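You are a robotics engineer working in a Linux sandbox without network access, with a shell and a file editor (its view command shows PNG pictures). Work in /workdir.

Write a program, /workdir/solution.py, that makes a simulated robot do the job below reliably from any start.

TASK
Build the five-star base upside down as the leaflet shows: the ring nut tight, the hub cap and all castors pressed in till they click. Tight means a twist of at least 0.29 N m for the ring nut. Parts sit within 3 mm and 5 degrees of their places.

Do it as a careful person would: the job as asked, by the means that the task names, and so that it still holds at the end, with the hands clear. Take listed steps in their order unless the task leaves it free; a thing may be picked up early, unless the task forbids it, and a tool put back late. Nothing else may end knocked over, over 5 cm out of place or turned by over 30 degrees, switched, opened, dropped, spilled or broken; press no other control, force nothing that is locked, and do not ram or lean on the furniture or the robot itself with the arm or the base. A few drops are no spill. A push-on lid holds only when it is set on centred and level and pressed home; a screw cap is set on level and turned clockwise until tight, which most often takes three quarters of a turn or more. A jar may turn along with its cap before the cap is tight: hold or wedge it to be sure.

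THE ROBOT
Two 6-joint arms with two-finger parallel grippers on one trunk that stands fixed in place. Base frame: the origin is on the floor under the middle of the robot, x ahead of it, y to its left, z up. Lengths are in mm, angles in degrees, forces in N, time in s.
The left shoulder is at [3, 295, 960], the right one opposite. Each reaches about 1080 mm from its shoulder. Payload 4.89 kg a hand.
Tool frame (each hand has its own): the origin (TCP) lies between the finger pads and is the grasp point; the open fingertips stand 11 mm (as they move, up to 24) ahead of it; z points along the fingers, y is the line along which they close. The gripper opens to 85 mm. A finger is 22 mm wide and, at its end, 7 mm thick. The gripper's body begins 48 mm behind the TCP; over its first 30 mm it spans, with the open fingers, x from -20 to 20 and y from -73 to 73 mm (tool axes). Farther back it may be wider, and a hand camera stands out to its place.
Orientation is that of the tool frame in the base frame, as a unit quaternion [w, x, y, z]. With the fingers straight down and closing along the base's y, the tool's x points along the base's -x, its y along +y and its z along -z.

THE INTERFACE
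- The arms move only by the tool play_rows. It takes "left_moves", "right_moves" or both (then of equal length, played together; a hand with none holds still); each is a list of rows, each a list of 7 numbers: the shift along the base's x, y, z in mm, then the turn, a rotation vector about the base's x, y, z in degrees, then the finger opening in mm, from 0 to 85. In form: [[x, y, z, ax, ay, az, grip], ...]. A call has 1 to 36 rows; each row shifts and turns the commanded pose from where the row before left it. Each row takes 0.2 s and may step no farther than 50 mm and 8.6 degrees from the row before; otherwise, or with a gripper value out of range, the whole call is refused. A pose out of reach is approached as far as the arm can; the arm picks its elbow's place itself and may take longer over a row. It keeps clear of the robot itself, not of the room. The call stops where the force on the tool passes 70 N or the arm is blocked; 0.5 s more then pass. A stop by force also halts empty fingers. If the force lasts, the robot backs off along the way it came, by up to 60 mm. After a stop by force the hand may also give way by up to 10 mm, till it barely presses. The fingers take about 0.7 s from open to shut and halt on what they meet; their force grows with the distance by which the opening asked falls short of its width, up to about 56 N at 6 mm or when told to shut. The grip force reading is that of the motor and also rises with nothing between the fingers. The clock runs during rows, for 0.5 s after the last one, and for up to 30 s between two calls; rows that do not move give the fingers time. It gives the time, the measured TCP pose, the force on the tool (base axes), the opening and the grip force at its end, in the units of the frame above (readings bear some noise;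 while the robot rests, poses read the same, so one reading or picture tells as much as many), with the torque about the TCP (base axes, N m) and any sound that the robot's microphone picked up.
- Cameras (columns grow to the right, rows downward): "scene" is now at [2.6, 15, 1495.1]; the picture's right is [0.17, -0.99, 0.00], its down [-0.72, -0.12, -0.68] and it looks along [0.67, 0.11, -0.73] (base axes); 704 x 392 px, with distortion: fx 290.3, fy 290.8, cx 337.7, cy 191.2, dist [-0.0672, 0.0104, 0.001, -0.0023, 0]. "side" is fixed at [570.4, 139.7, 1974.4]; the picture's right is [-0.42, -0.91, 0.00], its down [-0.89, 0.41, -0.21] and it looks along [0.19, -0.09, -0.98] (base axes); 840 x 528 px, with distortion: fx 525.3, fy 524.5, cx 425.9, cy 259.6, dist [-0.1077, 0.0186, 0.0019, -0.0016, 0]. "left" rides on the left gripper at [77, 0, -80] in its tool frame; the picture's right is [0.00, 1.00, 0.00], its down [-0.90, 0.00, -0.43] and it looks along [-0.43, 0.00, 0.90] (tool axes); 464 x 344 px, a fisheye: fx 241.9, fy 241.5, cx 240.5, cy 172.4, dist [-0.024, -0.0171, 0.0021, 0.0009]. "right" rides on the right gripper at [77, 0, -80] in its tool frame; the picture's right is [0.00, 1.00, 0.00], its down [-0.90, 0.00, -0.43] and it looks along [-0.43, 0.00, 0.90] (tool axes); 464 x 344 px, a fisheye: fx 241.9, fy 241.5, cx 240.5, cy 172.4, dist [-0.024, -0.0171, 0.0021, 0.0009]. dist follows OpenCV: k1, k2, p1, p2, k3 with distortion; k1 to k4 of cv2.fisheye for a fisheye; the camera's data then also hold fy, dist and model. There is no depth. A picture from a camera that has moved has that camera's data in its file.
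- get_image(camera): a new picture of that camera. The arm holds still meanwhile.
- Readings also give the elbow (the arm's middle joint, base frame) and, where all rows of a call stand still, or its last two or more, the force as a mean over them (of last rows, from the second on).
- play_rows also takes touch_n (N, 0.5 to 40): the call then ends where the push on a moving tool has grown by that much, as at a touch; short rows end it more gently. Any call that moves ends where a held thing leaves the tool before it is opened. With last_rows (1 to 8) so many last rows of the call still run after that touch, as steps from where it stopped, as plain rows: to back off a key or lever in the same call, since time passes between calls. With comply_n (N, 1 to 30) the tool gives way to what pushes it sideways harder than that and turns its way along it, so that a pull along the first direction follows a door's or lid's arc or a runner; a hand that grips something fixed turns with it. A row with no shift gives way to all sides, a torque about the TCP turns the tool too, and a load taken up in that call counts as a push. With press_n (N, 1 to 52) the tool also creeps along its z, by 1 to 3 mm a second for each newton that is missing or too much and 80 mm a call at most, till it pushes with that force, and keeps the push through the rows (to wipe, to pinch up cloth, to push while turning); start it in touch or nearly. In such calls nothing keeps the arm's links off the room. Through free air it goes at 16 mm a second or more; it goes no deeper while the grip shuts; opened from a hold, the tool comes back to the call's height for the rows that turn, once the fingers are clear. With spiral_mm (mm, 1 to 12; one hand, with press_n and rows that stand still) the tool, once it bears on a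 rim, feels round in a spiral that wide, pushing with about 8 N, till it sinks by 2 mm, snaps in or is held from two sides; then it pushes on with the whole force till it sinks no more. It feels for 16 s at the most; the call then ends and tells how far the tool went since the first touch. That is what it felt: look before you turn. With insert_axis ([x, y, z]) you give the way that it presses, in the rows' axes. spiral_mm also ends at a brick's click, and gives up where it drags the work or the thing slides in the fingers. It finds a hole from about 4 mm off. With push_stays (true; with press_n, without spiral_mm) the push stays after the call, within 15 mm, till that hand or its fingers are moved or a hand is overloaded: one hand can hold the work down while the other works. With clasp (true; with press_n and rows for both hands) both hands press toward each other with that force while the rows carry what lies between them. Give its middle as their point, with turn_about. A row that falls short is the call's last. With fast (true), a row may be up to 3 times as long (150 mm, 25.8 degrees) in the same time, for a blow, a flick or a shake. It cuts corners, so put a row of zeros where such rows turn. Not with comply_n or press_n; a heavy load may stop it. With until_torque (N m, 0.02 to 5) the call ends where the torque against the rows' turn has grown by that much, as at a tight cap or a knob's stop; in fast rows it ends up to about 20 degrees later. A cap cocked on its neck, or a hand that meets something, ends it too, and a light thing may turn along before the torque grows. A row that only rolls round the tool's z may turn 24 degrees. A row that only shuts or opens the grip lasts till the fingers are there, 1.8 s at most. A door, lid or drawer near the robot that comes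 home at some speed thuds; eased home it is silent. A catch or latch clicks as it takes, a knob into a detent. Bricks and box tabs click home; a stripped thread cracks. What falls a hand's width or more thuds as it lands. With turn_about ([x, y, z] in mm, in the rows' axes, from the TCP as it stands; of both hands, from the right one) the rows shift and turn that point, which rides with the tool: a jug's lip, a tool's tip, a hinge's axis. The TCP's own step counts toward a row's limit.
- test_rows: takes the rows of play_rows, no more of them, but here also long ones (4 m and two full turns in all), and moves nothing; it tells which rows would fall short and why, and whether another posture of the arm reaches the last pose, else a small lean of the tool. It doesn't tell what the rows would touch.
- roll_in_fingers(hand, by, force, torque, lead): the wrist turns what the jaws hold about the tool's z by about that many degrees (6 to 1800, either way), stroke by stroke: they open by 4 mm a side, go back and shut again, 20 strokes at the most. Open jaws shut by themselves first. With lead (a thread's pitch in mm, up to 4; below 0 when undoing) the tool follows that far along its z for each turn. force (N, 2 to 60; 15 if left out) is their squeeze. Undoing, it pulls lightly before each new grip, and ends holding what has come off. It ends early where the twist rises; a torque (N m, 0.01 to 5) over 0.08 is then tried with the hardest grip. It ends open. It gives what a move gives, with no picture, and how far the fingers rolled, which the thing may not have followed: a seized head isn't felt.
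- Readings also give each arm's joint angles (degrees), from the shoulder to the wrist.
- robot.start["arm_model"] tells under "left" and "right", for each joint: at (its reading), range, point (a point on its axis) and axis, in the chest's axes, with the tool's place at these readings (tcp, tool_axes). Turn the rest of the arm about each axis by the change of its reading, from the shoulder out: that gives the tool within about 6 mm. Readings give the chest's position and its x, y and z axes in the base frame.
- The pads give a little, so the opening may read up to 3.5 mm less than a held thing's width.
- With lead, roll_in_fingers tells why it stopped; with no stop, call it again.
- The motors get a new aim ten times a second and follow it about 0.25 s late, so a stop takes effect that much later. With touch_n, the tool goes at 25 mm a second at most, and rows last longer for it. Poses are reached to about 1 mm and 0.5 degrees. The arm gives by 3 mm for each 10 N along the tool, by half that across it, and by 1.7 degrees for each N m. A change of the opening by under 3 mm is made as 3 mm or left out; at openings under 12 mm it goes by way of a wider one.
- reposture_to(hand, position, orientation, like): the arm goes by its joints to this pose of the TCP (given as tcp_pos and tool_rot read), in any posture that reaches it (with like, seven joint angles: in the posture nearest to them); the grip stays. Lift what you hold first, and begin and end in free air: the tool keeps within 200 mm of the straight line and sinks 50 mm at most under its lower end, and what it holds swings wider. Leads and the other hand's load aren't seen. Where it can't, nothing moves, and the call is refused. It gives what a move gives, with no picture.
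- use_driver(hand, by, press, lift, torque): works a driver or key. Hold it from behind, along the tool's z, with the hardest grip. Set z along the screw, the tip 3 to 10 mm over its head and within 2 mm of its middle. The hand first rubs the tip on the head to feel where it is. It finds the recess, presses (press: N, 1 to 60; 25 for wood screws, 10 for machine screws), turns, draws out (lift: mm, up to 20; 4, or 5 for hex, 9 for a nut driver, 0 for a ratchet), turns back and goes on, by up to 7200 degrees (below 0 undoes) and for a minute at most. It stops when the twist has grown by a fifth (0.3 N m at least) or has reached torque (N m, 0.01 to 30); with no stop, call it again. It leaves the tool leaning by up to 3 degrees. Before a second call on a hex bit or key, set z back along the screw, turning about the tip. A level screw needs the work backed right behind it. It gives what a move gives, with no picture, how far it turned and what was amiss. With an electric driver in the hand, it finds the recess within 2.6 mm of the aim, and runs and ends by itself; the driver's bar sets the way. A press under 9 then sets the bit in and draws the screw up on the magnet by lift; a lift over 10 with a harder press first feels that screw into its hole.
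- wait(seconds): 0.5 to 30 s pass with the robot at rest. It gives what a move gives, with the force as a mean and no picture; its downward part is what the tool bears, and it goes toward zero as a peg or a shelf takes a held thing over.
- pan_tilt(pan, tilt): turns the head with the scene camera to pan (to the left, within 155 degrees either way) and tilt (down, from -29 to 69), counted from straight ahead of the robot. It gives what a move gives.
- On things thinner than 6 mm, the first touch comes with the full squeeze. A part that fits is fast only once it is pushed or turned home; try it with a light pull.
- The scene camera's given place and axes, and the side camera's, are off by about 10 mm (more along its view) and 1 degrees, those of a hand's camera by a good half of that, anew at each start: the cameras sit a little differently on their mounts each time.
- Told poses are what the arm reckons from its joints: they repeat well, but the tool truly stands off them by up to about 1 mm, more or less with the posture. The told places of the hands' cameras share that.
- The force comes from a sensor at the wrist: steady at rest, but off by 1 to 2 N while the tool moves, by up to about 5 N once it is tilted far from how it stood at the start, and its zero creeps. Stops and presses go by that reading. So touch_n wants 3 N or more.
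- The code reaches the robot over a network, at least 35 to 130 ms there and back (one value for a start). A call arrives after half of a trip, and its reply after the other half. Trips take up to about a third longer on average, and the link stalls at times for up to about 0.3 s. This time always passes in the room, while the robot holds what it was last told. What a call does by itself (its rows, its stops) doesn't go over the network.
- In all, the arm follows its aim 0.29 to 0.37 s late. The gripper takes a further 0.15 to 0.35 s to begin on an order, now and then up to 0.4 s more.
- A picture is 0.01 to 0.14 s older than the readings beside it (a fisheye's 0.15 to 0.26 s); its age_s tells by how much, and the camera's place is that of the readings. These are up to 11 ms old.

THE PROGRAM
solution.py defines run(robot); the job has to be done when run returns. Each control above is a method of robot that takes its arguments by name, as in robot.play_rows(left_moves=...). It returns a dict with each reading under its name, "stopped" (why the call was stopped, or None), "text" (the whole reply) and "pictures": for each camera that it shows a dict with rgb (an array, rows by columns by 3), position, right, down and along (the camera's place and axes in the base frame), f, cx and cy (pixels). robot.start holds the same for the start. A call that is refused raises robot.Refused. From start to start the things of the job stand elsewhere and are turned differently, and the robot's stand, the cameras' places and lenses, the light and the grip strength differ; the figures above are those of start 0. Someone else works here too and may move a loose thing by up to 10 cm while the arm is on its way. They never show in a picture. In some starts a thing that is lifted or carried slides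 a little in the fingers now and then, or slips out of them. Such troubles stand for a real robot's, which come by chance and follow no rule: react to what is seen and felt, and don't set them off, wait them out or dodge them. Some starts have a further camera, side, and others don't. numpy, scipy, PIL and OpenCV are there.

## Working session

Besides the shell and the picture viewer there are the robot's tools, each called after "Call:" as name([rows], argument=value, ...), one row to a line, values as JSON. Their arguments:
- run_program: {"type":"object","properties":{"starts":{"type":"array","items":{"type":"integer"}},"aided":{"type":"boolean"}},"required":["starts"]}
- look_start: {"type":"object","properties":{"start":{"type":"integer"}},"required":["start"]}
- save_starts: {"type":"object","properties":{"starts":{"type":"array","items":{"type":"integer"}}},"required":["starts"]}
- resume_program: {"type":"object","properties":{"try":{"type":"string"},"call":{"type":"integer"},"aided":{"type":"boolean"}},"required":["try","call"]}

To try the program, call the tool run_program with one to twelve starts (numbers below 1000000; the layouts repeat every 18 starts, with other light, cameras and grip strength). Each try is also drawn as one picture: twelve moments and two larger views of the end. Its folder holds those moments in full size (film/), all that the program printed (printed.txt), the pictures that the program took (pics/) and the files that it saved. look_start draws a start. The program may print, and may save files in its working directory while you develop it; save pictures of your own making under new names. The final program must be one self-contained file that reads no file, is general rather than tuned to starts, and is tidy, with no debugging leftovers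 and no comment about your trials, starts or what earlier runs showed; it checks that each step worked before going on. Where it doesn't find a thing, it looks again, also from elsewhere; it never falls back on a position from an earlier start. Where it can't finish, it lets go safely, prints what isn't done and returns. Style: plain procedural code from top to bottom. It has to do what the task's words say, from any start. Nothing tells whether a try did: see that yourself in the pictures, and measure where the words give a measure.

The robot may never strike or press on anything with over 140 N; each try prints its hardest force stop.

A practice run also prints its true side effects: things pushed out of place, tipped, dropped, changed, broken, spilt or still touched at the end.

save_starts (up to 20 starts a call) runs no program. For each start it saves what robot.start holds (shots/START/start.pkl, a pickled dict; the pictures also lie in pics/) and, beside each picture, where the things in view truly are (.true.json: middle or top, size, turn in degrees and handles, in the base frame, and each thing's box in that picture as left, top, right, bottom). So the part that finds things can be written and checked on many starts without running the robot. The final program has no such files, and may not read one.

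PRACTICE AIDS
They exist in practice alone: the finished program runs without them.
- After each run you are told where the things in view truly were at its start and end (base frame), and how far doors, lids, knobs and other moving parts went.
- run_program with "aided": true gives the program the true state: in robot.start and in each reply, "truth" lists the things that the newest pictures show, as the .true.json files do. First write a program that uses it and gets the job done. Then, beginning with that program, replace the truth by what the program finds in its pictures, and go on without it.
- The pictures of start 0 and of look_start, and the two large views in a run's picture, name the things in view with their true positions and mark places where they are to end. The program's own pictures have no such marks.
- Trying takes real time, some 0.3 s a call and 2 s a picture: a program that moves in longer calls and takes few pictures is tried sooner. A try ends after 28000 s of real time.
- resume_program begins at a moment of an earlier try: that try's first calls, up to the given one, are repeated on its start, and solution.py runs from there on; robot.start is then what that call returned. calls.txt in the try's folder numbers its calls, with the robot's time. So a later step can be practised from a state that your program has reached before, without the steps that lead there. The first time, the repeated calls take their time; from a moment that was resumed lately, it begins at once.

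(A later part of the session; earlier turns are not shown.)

View /workdir/tmp/v.png

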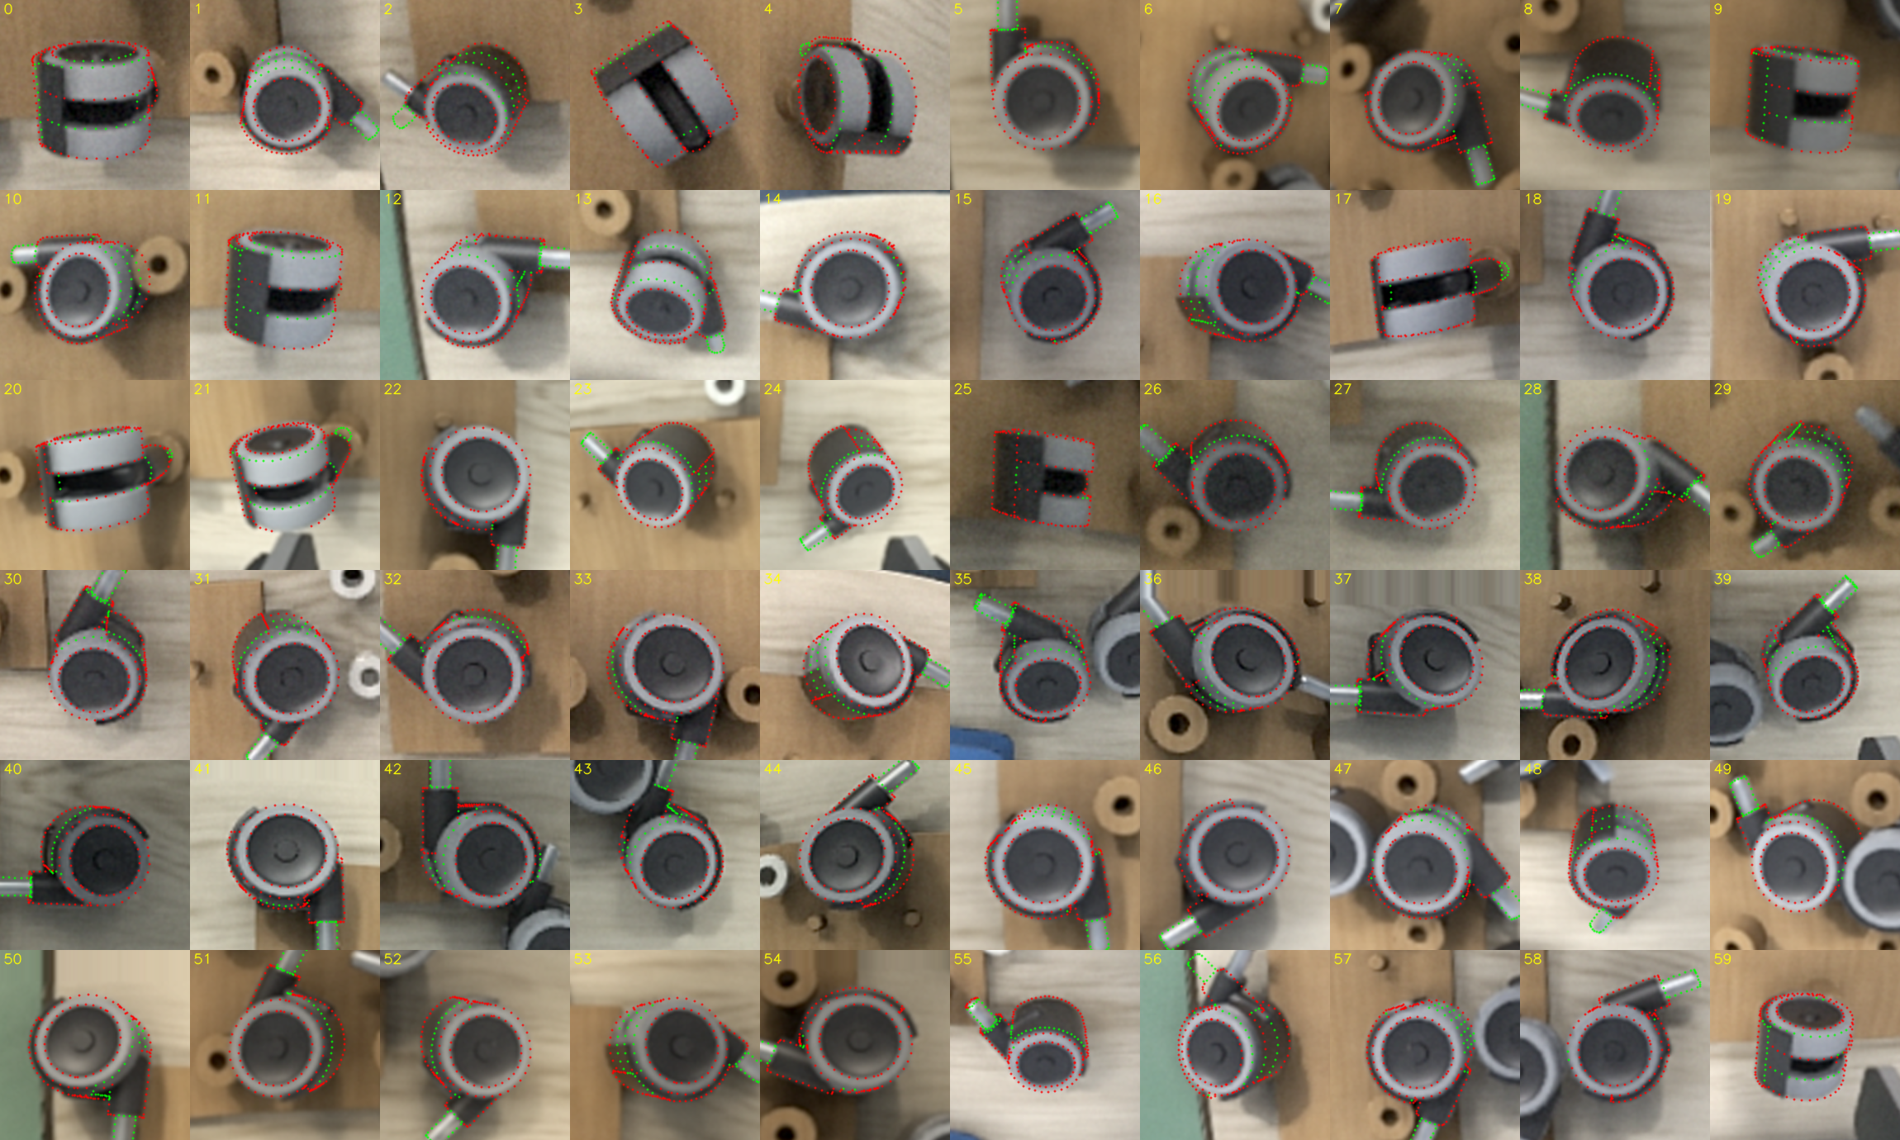

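```bash
cd /workdir; ls; ls src dev tmp; wc -l src/*.py; cat src/a_geometry.py
```

```text
dev
pics
runs
shots
solution.py
src
start0
tmp
dev:
base0.py
cam0.py
dims.py
e1.py
e2.py
e3.py
e4.py
e5.py
e6.py
head.py
lg.sh
off.py
show.py

src:
a_geometry.py
b_vision.py
c_finding.py
d_planning.py

tmp:
c1.py
c2.py
c3.py
c4.py
c5.py
c6.py
c7.py
c8.py
cal.pkl
cal005.pkl
l1.py
m0.png
m1.png
m2.png
mont.py
o1
o2
parts0.pkl
parts1.pkl
parts10.pkl
parts11.pkl
parts2.pkl
parts3.pkl
parts4.pkl
parts5.pkl
parts6.pkl
parts7.pkl
parts8.pkl
parts9.pkl
prof
s1.py
s2.py
t1.py
t10.py
t2.py
t3.py
t4.py
t5.py
t6.py
t7.py
t8.py
t9.py
tr.py
v.png
  246 src/a_geometry.py
  164 src/b_vision.py
  180 src/c_finding.py
  243 src/d_planning.py
  833 total
"""Builds the five-star base upside down, in the order of the leaflet.

Every part is a small model of convex prisms. The hand cameras find the parts by these models,
and the same models keep the hands clear. Lengths are in mm, angles in degrees, forces in N.
"""
from functools import lru_cache
from itertools import product
from operator import itemgetter
from types import SimpleNamespace as Record

import cv2
import numpy as np

# ---------------------------------------------------------------------------------- geometry

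X, Y, Z = np.eye(3)
first = itemgetter(0)


def turn(axis, degrees):
    """The rotation matrix about an axis."""
    return cv2.Rodrigues(np.radians(degrees) * np.asarray(axis, float))[0]


def turn_vector(rotation):
    """The rotation vector of a rotation matrix, in degrees."""
    return np.degrees(cv2.Rodrigues(np.ascontiguousarray(rotation))[0].ravel())


def swing(start, end):
    """The smallest rotation that takes one unit vector to another."""
    axis = np.cross(start, end)
    return turn(unit(axis), np.degrees(np.arctan2(length(axis), np.dot(start, end))))


def frame(place=(0, 0, 0), rotation=np.eye(3)):
    pose = np.eye(4)
    pose[:3, :3], pose[:3, 3] = rotation, place
    return pose


def inverse(pose):
    return frame(-pose[:3, :3].T @ pose[:3, 3], pose[:3, :3].T)


def shifted(pose, shift):
    return frame(pose[:3, 3] + shift, pose[:3, :3])


def turned(pose, rotation, pivot):
    return frame(pivot, rotation) @ shifted(pose, -pivot)


def apply(pose, points):
    return points @ pose[:3, :3].T + pose[:3, 3]


def length(vectors):
    return np.sqrt(np.sum(np.square(vectors), axis=-1))


def unit(vectors):
    return vectors / (length(vectors)[..., None] + 1e-12)


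def angle_between(one, other):
    return np.degrees(np.arccos(np.clip(np.dot(one, other), -1, 1)))


def heading(vector):
    return np.degrees(np.arctan2(vector[1], vector[0]))


def wrapped(angle, period=360):
    return (angle + period / 2) % period - period / 2


# ------------------------------------------------------------------------------------ models

TABLE, BOARD, BLACK, GREY, ALLOY, MIRROR, PALE, POCKET, HOLE, WHITE, ORANGE, HAND = range(12)
# How each paint may look: its least and most brightness and its warmth of colour (the table has
# 1 of each), then how far it passes for colourless, dark, white and orange.
LOOKS = np.array([(0.6, 1.0, 1, 0, 0, 0, 0), (0.35, 0.55, 1.2, 0, 0, 0, 0),
                  (0.05, 0.3, 0, 1, 1, 0, 0), (0.35, 0.8, 0, 1, 0.1, 0, 0),
                  (0.45, 1.3, 0, 1, 0, 0.3, 0), (0.1, 1.3, np.nan, 0, 0, 0, 0),
                  (0.1, 1.3, np.nan, 0.7, 0, 0.4, 0), (0.2, 0.44, 0, 1, 0.4, 0, 0),
                  (0, 0.04, np.nan, 0.7, 0.4, 0, 0), (1.01, 1.4, 0.3, 0.9, 0, 0.9, 0),
                  (0.32, 0.7, 3, 0, 0, 0, 1), (0.05, 0.7, 0, 0, 0, 0, 0)])


def prism(outline, low, high, paint, sides=None, pose=np.eye(4)):
    """A convex outline (anticlockwise) drawn out from low to high along the pose's z."""
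    outline = np.asarray(outline, float)
    count = len(outline)
    lower, upper = (np.c_[outline, np.full(count, z)] for z in (low, high))
    normals = np.r_[unit(np.cross(np.roll(lower, -1, 0) - lower, Z)), [-Z, Z]] @ pose[:3, :3].T
    lower, upper = apply(pose, lower), apply(pose, upper)
    edges = []
    for i in range(count):
        j = (i + 1) % count
        edges.append((upper[i], upper[j], normals[i], normals[-1]))
        if high - low > 0.5:
            edges.append((lower[i], lower[j], normals[i], normals[-2]))
            edges.append((lower[j], upper[j], normals[i], normals[j]))
    samples = []
    for start, end, one, other in edges:
        pieces = max(1, round(length(end - start) / 3.5))
        samples += [(start + (end - start) * (k + 0.5) / pieces, unit(end - start), one, other)
                    for k in range(pieces)]
    return Record(normals=normals, offsets=np.sum(normals * np.r_[lower, lower[:1], upper[:1]], 1),
                  paints=[paint if sides is None else sides] * count + [paint] * 2,
                  samples=np.array(samples), corners=np.r_[lower, upper])


def circle(radius, x=0, y=0):
    count = 2 * int(np.clip(3.6 * np.sqrt(radius), 5, 30))
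    angles = np.arange(count) * 2 * np.pi / count
    radius *= 1 + (np.pi / count) ** 2 / 3
    return np.c_[x + radius * np.cos(angles), y + radius * np.sin(angles)]


def taper(start, end, half_start, half_end):
    return [(start, -half_start), (end, -half_end), (end, half_end), (start, half_start)]


def box(x0, x1, y0, y1):
    return [(x0, y0), (x1, y0), (x1, y1), (x0, y1)]


def mark(outline, height, paint, pose=np.eye(4)):
    """A flat patch on a face: the mouth of a hole or of a pocket."""
    return prism(outline, height - 0.1, height + 0.1, paint, pose=pose)


def solid(*prisms, middle=None):
    corners = np.concatenate([p.corners for p in prisms])
    middle = (corners.min(0) + corners.max(0)) / 2 if middle is None else np.array(middle, float)
    samples = np.concatenate([p.samples for p in prisms])
    return Record(normals=np.concatenate([p.normals for p in prisms]).astype(np.float32),
                  offsets=np.concatenate([p.offsets for p in prisms]).astype(np.float32),
                  paints=np.concatenate([p.paints for p in prisms]),
                  firsts=np.cumsum([0] + [len(p.paints) for p in prisms[:-1]]),
                  prisms=prisms, samples=samples, corners=corners, middle=middle,
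                  radius=length(corners - middle).max())


def rail(x):
    """Half the width of a leg's beam, x from its first hole."""
    return 15.1 - (x - 30) * 0.0186


PIN, SOCKET = 34.4, 194.4   # from the hub's axis to a leg's first hole, and on to its socket
STEM = np.array([19.7, 0, -56.4])       # the tip of a castor's stem, from between its wheels
STAR = [turn(Z, 72 * k) for k in range(5)]
FLIP = frame(rotation=turn(X, 180))
AXLE = frame(rotation=turn(X, -90))
HOOD = [(28.2 * np.cos(a), 28.2 * np.sin(a)) for a in np.radians(np.linspace(72, 207, 12))]

# Each part has z up as it sits in the finished base, and its origin on its axis.
SHAPES = {
    "hub": solid(prism(circle(62), 0, 4, BLACK), prism(circle(17.1), 4, 49.5, BLACK),
                 prism(circle(17.1), 49.5, 71.3, ALLOY), mark(circle(11.6), 73.3, HOLE),
                 *[prism(circle(3.2, *(spoke @ X * radius)[:2]), 4, 19.6, ALLOY, MIRROR)
                   for spoke in STAR for radius in (PIN, PIN + 18.1)]),
    "leg": solid(prism(taper(-10, 30.2, 13, 13), 5, 29.8, ALLOY, MIRROR),
                 prism(taper(30, 186, rail(30), rail(186)), 0, 29.8, ALLOY, MIRROR),
                 prism(circle(16, SOCKET), 0, 29.8, ALLOY, MIRROR),
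                 mark(circle(8.45, SOCKET), 29.8, POCKET),
                 mark(circle(3.8), 29.8, HOLE), mark(circle(3.8, 18.1), 29.8, HOLE),
                 *[mark(taper(x, min(x + 16.3, 179), rail(x) - 3.25, rail(x + 16) - 3.25), 29.8,
                        POCKET) for x in 33.5 + 19.4 * np.arange(8)]),
    "plate": solid(prism(circle(59.6), 0, 3.4, BLACK), prism(circle(24.9), 3.4, 17.8, BLACK),
                   mark(circle(17.6), 17.8, MIRROR)),
    "nut": solid(prism(circle(27.3), 0, 17.6, ORANGE), mark(circle(17.7), 17.6, MIRROR),
                 mark(circle(17.7), 0, MIRROR, FLIP)),
    "cap": solid(prism(circle(10), 0, 10.5, BLACK), prism(circle(18.6), 10.5, 21, BLACK)),
    "bush": solid(prism(circle(7.85), 0, 20, WHITE, PALE),
                  prism(circle(11.9), 20, 27, WHITE, PALE),
                  mark(circle(5.6), 27, HOLE), mark(circle(5.6), 0, HOLE, FLIP)),
    "castor": solid(prism(circle(24.5), 6.6, 20.7, GREY, pose=AXLE),
                    prism(circle(24.5), -20.7, -6.6, GREY, pose=AXLE),
                    prism(circle(18.85), -22, 22, BLACK, pose=AXLE),
                    prism(HOOD, -19.8, 19.8, BLACK, pose=AXLE),
                    prism(circle(9, STEM[0]), -36.5, -2, BLACK),
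                    prism(circle(5, STEM[0]), STEM[2], -36.5, ALLOY, PALE), middle=(0, 0, 0)),
    "leg board": solid(prism(box(-203, 203, -150, 150), 0, 9, BOARD),
                       prism(circle(16, 130, -108), 9, 22, BOARD)),
    "castor board": solid(prism(box(-129, 129, -151, 151), 0, 9, BOARD),
                          *[prism(circle(14, x, y), 9, 31, BOARD)
                            for x, y in ((95, 113), (95, 13), (10, 113), (10, 13), (10, -87))],
                          *[prism(circle(5, -80, y), 9, 27, BOARD) for y in range(-110, 120, 56)]),
}


def thing(kind, pose, shape=None):
    return Record(kind=kind, pose=pose, shape=shape or SHAPES[kind], fitted=False)


def middle(item):
    return apply(item.pose, item.shape.middle)


def corners(item):
    return apply(item.pose, item.shape.corners)


def cast(items, eye, rays):
    """Distance, paint and surface normal where each unit ray from the eye first meets a thing."""
    far, paint, normal = np.full(len(rays), np.inf), np.full(len(rays), TABLE), 0 * rays + Z
    for item in items:
        shape, towards = item.shape, middle(item) - eye
        near = np.flatnonzero(towards @ towards - (rays @ towards) ** 2 < shape.radius ** 2)
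        if not len(near):
            continue
        slope = (rays[near] @ item.pose[:3, :3]).astype(np.float32) @ shape.normals.T
        room = shape.offsets - shape.normals @ apply(inverse(item.pose), eye).astype(np.float32)
        reach = room / np.where(slope == 0, np.float32(1e-9), slope)
        entries = np.where(slope < 0, reach, -np.inf)
        enter = np.maximum.reduceat(entries, shape.firsts, axis=1)
        leave = np.minimum.reduceat(np.where(slope < 0, np.inf, reach), shape.firsts, axis=1)
        enter = np.where((enter < leave) & (enter > 0), enter, np.inf).min(1)
        hit = enter < far[near]
        face = np.argmax(entries[hit] == enter[hit, None], axis=1)
        near = near[hit]
        far[near], paint[near] = enter[hit], shape.paints[face]
        normal[near] = shape.normals[face] @ item.pose[:3, :3].T
    return far, paint, normal


def fingertip(opening):
    """How far the fingertips stand ahead of the TCP."""
    return np.sqrt(57.15 ** 2 - (opening / 2 - 5.1) ** 2) - 32.2


@lru_cache
def hand_shape(opening):
    """The fingers, their links and the gripper's body in the tool frame."""
    half, tip = opening / 2, fingertip(opening)
    parts = [prism(circle(38), -150, -72, HAND), prism(box(-20, 20, -14, 14), -72, -50, HAND)]
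    for side in (1, -1):
        pose = frame(rotation=np.array([side * Y, Z, side * X]).T)
        pad = [(half, tip), (half, tip - 38), (half + 15, tip - 38), (half + 7.5, tip)]
        link = [(half + 6, tip - 38), (half, tip - 45), (5, -75), (50, -92),
                (half + 32, tip - 53), (half + 28, tip - 44)]
        parts += [prism(pad, -11, 11, HAND, pose=pose), prism(link, -18, 18, HAND, pose=pose)]
    return solid(*parts)
```

```bash
cd /workdir; cat src/b_vision.py
```

```text
# ------------------------------------------------------------------------------------ seeing

HANDS = ("left", "right")
MOUNT = {hand: np.eye(4) for hand in HANDS}     # each camera's true place in its told frame
WOOD = {}                                       # the table's colour as each camera sees it


def new_view(hand, picture, tool, opening):
    axes = np.array([picture["right"], picture["down"], picture["along"]], float).T
    left, _, right = np.linalg.svd(axes)
    return Record(hand=hand, told=frame(picture["position"], left @ right), maps=None,
                  rgb=np.asarray(picture["rgb"]), bend=np.array(picture["dist"], float),
                  focus=np.array([picture["f"], picture["fy"]]),
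                  centre=np.array([picture["cx"], picture["cy"]]),
                  gripper=thing("hand", tool, hand_shape(round(opening))))


def camera(view):
    return view.told @ MOUNT[view.hand]


def project(view, points):
    """The pixels of points in a fisheye picture."""
    local = apply(inverse(camera(view)), points)
    aside = length(local[..., :2]) + 1e-9
    angle = np.minimum(np.arctan2(aside, local[..., 2]), 1.3)
    bent = angle * (1 + angle ** 2 * np.polyval(view.bend[::-1], angle ** 2))
    return local[..., :2] * (bent / aside)[..., None] * view.focus + view.centre


def in_picture(view, pixels):
    size = np.array(view.rgb.shape[1::-1])
    return (np.all((pixels > 5) & (pixels < size - 6), axis=-1)
            & (length((pixels - view.centre) / view.focus) < 0.95))


def sample(image, pixels):
    return cv2.remap(image, pixels.astype(np.float32), None, cv2.INTER_LINEAR)


def learn_wood(views):
    """Takes the commonest light colour in the upper halves of the pictures for the table's."""
    for hand in HANDS:
        colours = np.concatenate([v.rgb[20:190:4, 60:400:4].reshape(-1, 3)
                                  for v in views if v.hand == hand]) + 1.0
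        light = colours[colours.sum(1) > np.percentile(colours.sum(1), 70)]
        WOOD[hand] = np.median(light, axis=0)


def maps(view):
    """Brightness and warmth for finding edges, and how much each pixel is like each paint."""
    if view.maps is None:
        rgb = cv2.GaussianBlur(view.rgb.astype(np.float32), (0, 0), 0.7)
        red, green, blue = cv2.split((rgb + 4) / (WOOD[view.hand] + 4).astype(np.float32))
        light = (red + green + blue) / 3
        warmth = np.log(red / blue)
        neutral = (ramp(warmth, -0.04, -0.14) * ramp(warmth, -0.56, -0.44)
                   * ramp(np.log(green ** 2 / (red * blue)), 0.26, 0.14))
        likeness = [neutral, neutral * ramp(light, 0.42, 0.26), neutral * ramp(light, 0.6, 0.9),
                    ramp(warmth, 0.7, 1.0)]
        view.maps = Record(edges=cv2.merge([light, red - 0.72 * blue]), paints=cv2.merge(likeness),
                           warmth=warmth)
    return view.maps


def ramp(values, none, full):
    return np.clip((values - none) / (full - none), 0, 1).astype(np.float32)


def outline(view, item, others):
    """The thing's edges that the view should show, with the change of look across each."""
    eye = camera(view)[:3, 3]
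    points, along, one, other = np.moveaxis(item.shape.samples, 1, 0)
    sight = points - apply(inverse(item.pose), eye)
    faces_one, faces_other = np.sum(one * sight, 1) < 0, np.sum(other * sight, 1) < 0
    keep = (faces_one != faces_other) | (faces_one & (np.sum(one * other, 1) < 0.6))
    keep &= in_picture(view, project(view, apply(item.pose, points)))
    points, along = points[keep], along[keep]
    sight = apply(item.pose, points) - eye
    across = unit(np.cross(sight, along @ item.pose[:3, :3].T))
    step = across * length(sight)[:, None] * 1.2 / view.focus[0]
    scene = [item, view.gripper] + [o for o in others if o is not item]
    far, paint, normal = (np.split(found, 3) for found in
                          cast(scene, eye, unit(np.r_[sight, sight - step, sight + step])))
    before, after = LOOKS[paint[1]], LOOKS[paint[2]]
    lighter = 1.0 * (after[:, 0] > before[:, 1]) - (after[:, 1] < before[:, 0])
    warmer = np.nan_to_num(after[:, 2] - before[:, 2])
    warmer = np.sign(warmer) * (abs(warmer) > 0.5)
    keep = (far[0] > length(sight) - 1) & (paint[1] != HAND) & (paint[2] != HAND)
    keep &= (paint[1] != paint[2]) | (np.sum(normal[1] * normal[2], 1) < 0.6)
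    weight = np.where((lighter != 0) | (warmer != 0), 1, 0.3)
    return Record(view=view, points=points[keep], along=along[keep], across=across[keep],
                  lighter=lighter[keep], warmer=warmer[keep], weight=weight[keep])


def find_edges(line, pose, reach):
    """Looks across each expected edge for the picture's own, up to reach pixels away."""
    view, points = line.view, apply(pose, line.points)
    pixels = project(view, points)
    along = unit(project(view, points + 0.1 * line.along @ pose[:3, :3].T) - pixels)
    line.normal = along[:, ::-1] * (1, -1)
    side = np.sum((project(view, points + 0.1 * line.across) - pixels) * line.normal, 1)
    line.normal *= np.sign(side)[:, None]
    steps = np.arange(-reach - 1.5, reach + 1.51, 0.5)
    strip = pixels[:, None] + steps[:, None] * line.normal[:, None]
    profile = sum(sample(maps(view).edges, strip + k * along[:, None]) for k in (-1, 0, 1)) / 3
    rise, steps = profile[:, 4:] - profile[:, :-4], steps[2:-2]
    lighter = np.where(line.lighter[:, None] == 0, abs(rise[..., 0]),
                       np.maximum(rise[..., 0] * line.lighter[:, None], 0))
    strength = np.hypot(lighter, 2 * np.maximum(rise[..., 1] * line.warmer[:, None], 0))
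    peaks = (strength[:, 1:-1] >= strength[:, :-2]) & (strength[:, 1:-1] > strength[:, 2:])
    merit = np.sqrt(strength[:, 1:-1]) * peaks * np.exp(-0.7 * (steps[1:-1] / reach) ** 2)
    rows, best = np.arange(len(points)), np.argmax(merit, axis=1) + 1
    low, top, high = (strength[rows, best + k] for k in (-1, 0, 1))
    offset = steps[best] + np.clip(0.25 * (low - high) / np.minimum(low + high - 2 * top, -1e-6),
                                   -0.5, 0.5)
    line.found = pixels + offset[:, None] * line.normal
    line.trust = line.weight * ramp(top, 0.03, 0.12) * peaks.any(1)


def edge_errors(line, pose):
    """How many pixels each edge is off, and how that changes with a shift of its point."""
    points = apply(pose, line.points)
    pixels = project(line.view, points + np.r_[[0 * X], 0.1 * np.eye(3)][:, None])
    errors = np.sum((pixels - line.found) * line.normal, axis=-1)
    return errors[0], (errors[1:] - errors[0]).T / 0.1, points


def fit(item, views, others, slack, axes=np.eye(3), reaches=(6, 4, 2.5, 2), calibrate=None):
    """Moves the thing till its edges lie on those of the pictures; gives the share that match.

    slack is how far it is likely to be off along and about the axes (three mm, three degrees).
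    With calibrate, that hand's camera is moved on its mount as well.
    """
    spread = np.r_[slack, [8, 8, 8, 1.5, 1.5, 1.5] if calibrate else []]
    moved, score = np.zeros(len(spread)), 0
    for reach in reaches:
        lines = [line for line in (outline(v, item, others) for v in views) if len(line.points)]
        if sum(line.weight.sum() for line in lines) < 10:
            return 0
        for line in lines:
            find_edges(line, item.pose, reach)
        trust = np.concatenate([line.trust for line in lines])
        for _ in range(4):
            errors, slopes, pivot = [], [], middle(item)
            for line in lines:
                error, slope, points = edge_errors(line, item.pose)
                blocks = [slope @ axes, np.radians(np.cross(points - pivot, slope)) @ axes]
                if calibrate:
                    eye = camera(line.view)
                    blocks += [-slope @ eye[:3, :3],
                               -np.radians(np.cross(points - eye[:3, 3], slope)) @ eye[:3, :3]]
                errors.append(error)
                slopes.append(np.hstack(blocks))
            errors, slopes = np.concatenate(errors), np.concatenate(slopes)
            weighted = slopes.T * trust / (1 + (errors / (0.3 * reach)) ** 2) / 4
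            step = -np.linalg.solve(weighted @ slopes + np.diag(spread ** -2.0),
                                    weighted @ errors + moved / spread ** 2)
            moved += step
            item.pose = shifted(turned(item.pose, turn(axes @ step[3:6], 1), pivot), axes @ step[:3])
            if calibrate:
                MOUNT[calibrate] = MOUNT[calibrate] @ frame(step[6:9], turn(step[9:], 1))
        score = trust @ ramp(abs(errors), 1.6, 0.8) / sum(line.weight.sum() for line in lines)
    return score
```

```bash
cd /workdir; cat src/c_finding.py
```

```text
# ----------------------------------------------------------------------------------- finding

TOP = 740                                       # the height of the table
SCENE = Record(parts=[], boards=[], backdrop=[], front=None)
COUNTS = {"hub": 1, "plate": 1, "leg": 5, "castor": 5, "nut": 1, "bush": 5, "cap": 1}
# How each part may rest: its lean from upright, after what yaw it looks the same, and a step of yaw.
RESTS = {"hub": [(0, 72, 6)], "plate": [(0, 1, 1)], "leg": [(0, 360, 5)], "nut": [(0, 1, 1)],
         "castor": [(0, 360, 20), (90, 360, 45), (-90, 360, 45)],
         "bush": [(0, 1, 1), (78.6, 360, 20), (180, 1, 1)], "cap": [(0, 1, 1), (180, 1, 1)]}
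# Bare metal is dark or white as the light falls, so there the outline has to count.
STRESS = {"leg": (1, 0.3, 0, 1), "bush": (0.8, 0.6, 1, 1)}


def ground(spot):
    """The height of the table or of a board at a spot."""
    return TOP + 9 * any(np.all(abs(apply(inverse(b.pose), spot)) < b.shape.corners.max(0) + 999 * Z)
                         for b in SCENE.boards)


def resting(kind, lean, yaw, spot):
    """A part with its middle over the spot, resting on what is there."""
    item = thing(kind, frame(rotation=turn(Z, yaw) @ turn(X, lean)))
    shift = spot - middle(item)
    shift[2] = ground(spot) - corners(item)[:, 2].min()
    return thing(kind, shifted(item.pose, shift))


def lattice(centre, half, pitch):
    """A level grid of points that reaches half (along x, along y) to each side of the centre."""
    rows, columns = (pitch * np.arange(-n, n + 1) for n in np.broadcast_to(half, 2) // pitch)
    return centre + rows[:, None, None] * X + columns[:, None] * Y


def fill(image, points, value):
    """Paints the convex hull of the points."""
    cv2.fillConvexPoly(image, cv2.convexHull(np.round(points * 4).astype(np.int32)), value, shift=2)


def visible(view, points, others=()):
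    """1 for points that lie in the picture with neither the hand nor another thing in line."""
    free = np.ones(view.rgb.shape[:2], np.float32)
    for item in [view.gripper, *others]:
        for part in item.shape.prisms:
            fill(free, project(view, apply(item.pose, part.corners)), 0)
    pixels = project(view, points)
    return sample(cv2.erode(free, np.ones((5, 5))), pixels) * in_picture(view, pixels)


def best_views(views, item, count):
    """The views that show most of a thing, largest and with the least slant."""
    def merit(view):
        sight = camera(view)[:3, 3] - middle(item)
        shown = visible(view, apply(item.pose, item.shape.samples[None, ::5, 0])).mean()
        return shown ** 2 * sight[2] / length(sight) ** 2
    return sorted(views, key=merit, reverse=True)[:count]


def mosaic(views, points, layer, others=()):
    """A map's values on a grid of points, each from the view most nearly above it, and which
    points were seen at all."""
    values, best = None, np.zeros(points.shape[:2])
    for view in views:
        steep = unit(camera(view)[:3, 3] - points)[..., 2] * visible(view, points, others)
        seen = sample(getattr(maps(view), layer), project(view, points))
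        values = 0 * seen if values is None else values
        better = steep > np.maximum(best, 0.45)
        values[better], best[better] = seen[better], steep[better]
    return values, np.float32(best > 0)


def agreement(item, eye, centre, pitch, paints, seen):
    """For each shift of a part over a map: its paints' overlap with the map's, and their sum."""
    rays = unit(lattice(centre, 1.05 * item.shape.radius + 14, pitch) - eye)
    paint = cast([item], eye, rays.reshape(-1, 3))[1].reshape(rays.shape[:2])
    stress = np.float32(STRESS.get(item.kind, (1, 0.8, 0.3, 1)))
    expected, paints = np.float32(LOOKS[paint, 3:]) * stress, paints * stress
    rim = np.ones((2 * int(6 / pitch) + 1,) * 2)
    window = cv2.dilate(np.float32(paint != TABLE), rim) * (paint != MIRROR)
    weights = cv2.merge([window, np.sum(expected ** 2, -1)])
    total = cv2.matchTemplate(cv2.merge([np.sum(paints ** 2, -1), 0.8 * seen + 0.2]), weights,
                              cv2.TM_CCORR)
    return np.array([2 * cv2.matchTemplate(paints, expected, cv2.TM_CCORR), total])


def guesses(kind, views, others, centre, half):
    """Resting poses, best first, that suit the paints of the views as seen from above."""
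    pitch, found = np.clip(SHAPES[kind].radius // 10, 3, 5), []
    for lean, period, step in RESTS[kind]:
        height = np.ptp(corners(thing(kind, frame(rotation=turn(X, lean))))[:, 2])
        level = np.array([*centre[:2], TOP + (20 if kind == "hub" else height + 3)])
        layer = mosaic(views, lattice(level, half, pitch), "paints", others)
        for yaw in range(0, period, step):
            overlap, total = agreement(resting(kind, lean, yaw, level), level + 2000 * Z, level,
                                       pitch, *layer)
            score = overlap / total
            for peak in np.argwhere((score == cv2.dilate(score, np.ones((7, 7)))) & (score > 0.25)):
                spot = np.r_[level[:2] + pitch * (peak - np.array(score.shape) // 2), TOP]
                found.append(Record(score=score[tuple(peak)], lean=lean, yaw=yaw, spot=spot))
    return sorted(found, key=lambda guess: -guess.score)


def recognise(rivals, views, others, reach):
    """Of rival poses of one part, each within reach of the truth, fits the best; gives it with
    its merit, which is 1 where all its edges and paints are seen as they should be."""
    kind, spot, radius = rivals[0].kind, middle(rivals[0]), rivals[0].shape.radius
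    views, pitch = best_views(views, rivals[0], 3), np.clip(radius / 30, 1, 3)
    wide = lattice(spot, 1.05 * radius + 14 + reach, pitch)
    layers = [(camera(v)[:3, 3], mosaic([v], wide, "paints", others)) for v in views[:2]]

    def slide(item):
        centre = np.array([*middle(item)[:2], spot[2]])
        overlap, total = sum(agreement(item, eye, centre, pitch, *layer) for eye, layer in layers)
        peak = np.unravel_index(np.argmax(overlap / total), total.shape)
        shift = spot - centre + np.r_[pitch * (peak - np.array(total.shape) // 2), 0]
        return overlap[peak] / total[peak], thing(kind, shifted(item.pose, shift))

    def settle(items, count):
        best, tried = (0, items[0]), []
        for _, item in sorted(map(slide, items), key=first, reverse=True):
            if len(tried) < count and all(length(corners(item) - c).max() > 8 for c in tried):
                tried.append(corners(item))
                lean = 8 if kind in ("castor", "bush") else 1
                edges = fit(item, views, others, [5, 5, 4, lean, lean, 8], reaches=(7, 4, 3, 2))
                best = max(best, (edges * slide(item)[0], item), key=first)
        return best

    best = settle(rivals, 2)
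    pose = best[1].pose
    if kind == "castor" and abs(pose[2, 1]) > 0.5:
        level = turned(pose, swing(pose[:3, 1], np.sign(pose[2, 1]) * Z), pose[:3, 3])
        for start in [pose] + [turned(level, turn(a, 14), pose[:3, 3]) for a in (X, Y, -X, -Y)]:
            for side in (0, 180):
                spins = [frame(rotation=turn(Z, side) @ turn(Y, a)) for a in range(0, 360, 15)]
                best = max(best, settle([thing(kind, start @ s) for s in spins], 2), key=first)
            if best[0] > 0.5:
                break
    return best


def search(kind, views, others, count, centre=(780, 140), half=(370, 800)):
    """Looks through the views for up to count parts of a kind, besides the things known."""
    left, found = guesses(kind, views, others, centre, half), []
    for _ in range(count + 4):
        if not left or len(found) == count:
            break
        spot = left[0].spot
        rivals = [resting(kind, guess.lean, guess.yaw, spot) for guess in left
                  if length(guess.spot - spot) < 20][:16]
        merit, item = recognise(rivals, views, others + found, 24)
        left = [guess for guess in left if length(guess.spot - spot) >= 20]
        if merit > 0.3:
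            found.append(item)
            item.merit = merit
            footprint = cv2.convexHull(np.float32(corners(item)[:, :2]))
            left = [g for g in left if cv2.pointPolygonTest(footprint, g.spot[:2], True) < -8]
    return found


def find_furniture(views):
    """Finds the table's front edge and the two boards with what stands on them."""
    points = lattice(np.array([780, 140, TOP + 9.0]), (370, 800), 2)
    warmth = mosaic(views, points, "warmth")[0]
    brown = np.uint8((warmth > 0.22) & (warmth < 0.7))
    for operation, size in ((cv2.MORPH_OPEN, 5), (cv2.MORPH_CLOSE, 25)):
        brown = cv2.morphologyEx(brown, operation, np.ones((size, size)))
    lines = cv2.findContours(brown, cv2.RETR_EXTERNAL, cv2.CHAIN_APPROX_SIMPLE)[0]
    poses = []
    for line in sorted(lines, key=cv2.contourArea)[-2:]:
        centre, _, yaw = cv2.minAreaRect(np.float32(points[line[:, 0, 1], line[:, 0, 0], :2]))
        poses.append(frame([*centre, TOP], turn(Z, wrapped(yaw, 90))))
    poses.sort(key=lambda pose: -pose[1, 3])
    SCENE.boards = [thing(kind, pose) for kind, pose in zip(("leg board", "castor board"), poses)]
    warmth, seen = mosaic(views, points - 9 * Z, "warmth")
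    wood = ((warmth > -0.15) & (seen > 0))[:, 250:550].mean(1)
    SCENE.front = points[np.argmax(wood > 0.5), 0, 0]
    # What lies behind the boards is not part of the job.
    rear, left = SCENE.boards[0].pose[:2, 3] + (218, -150)
    blocks = [(rear - 45, left - 300, 30), (rear, 1000, 70), (rear + 60, 1000, 300)]
    SCENE.backdrop = [thing("backdrop", frame(TOP * Z), solid(
        *[prism(box(x, 1340, -800, y), 0, height, BOARD) for x, y, height in blocks]))]
```

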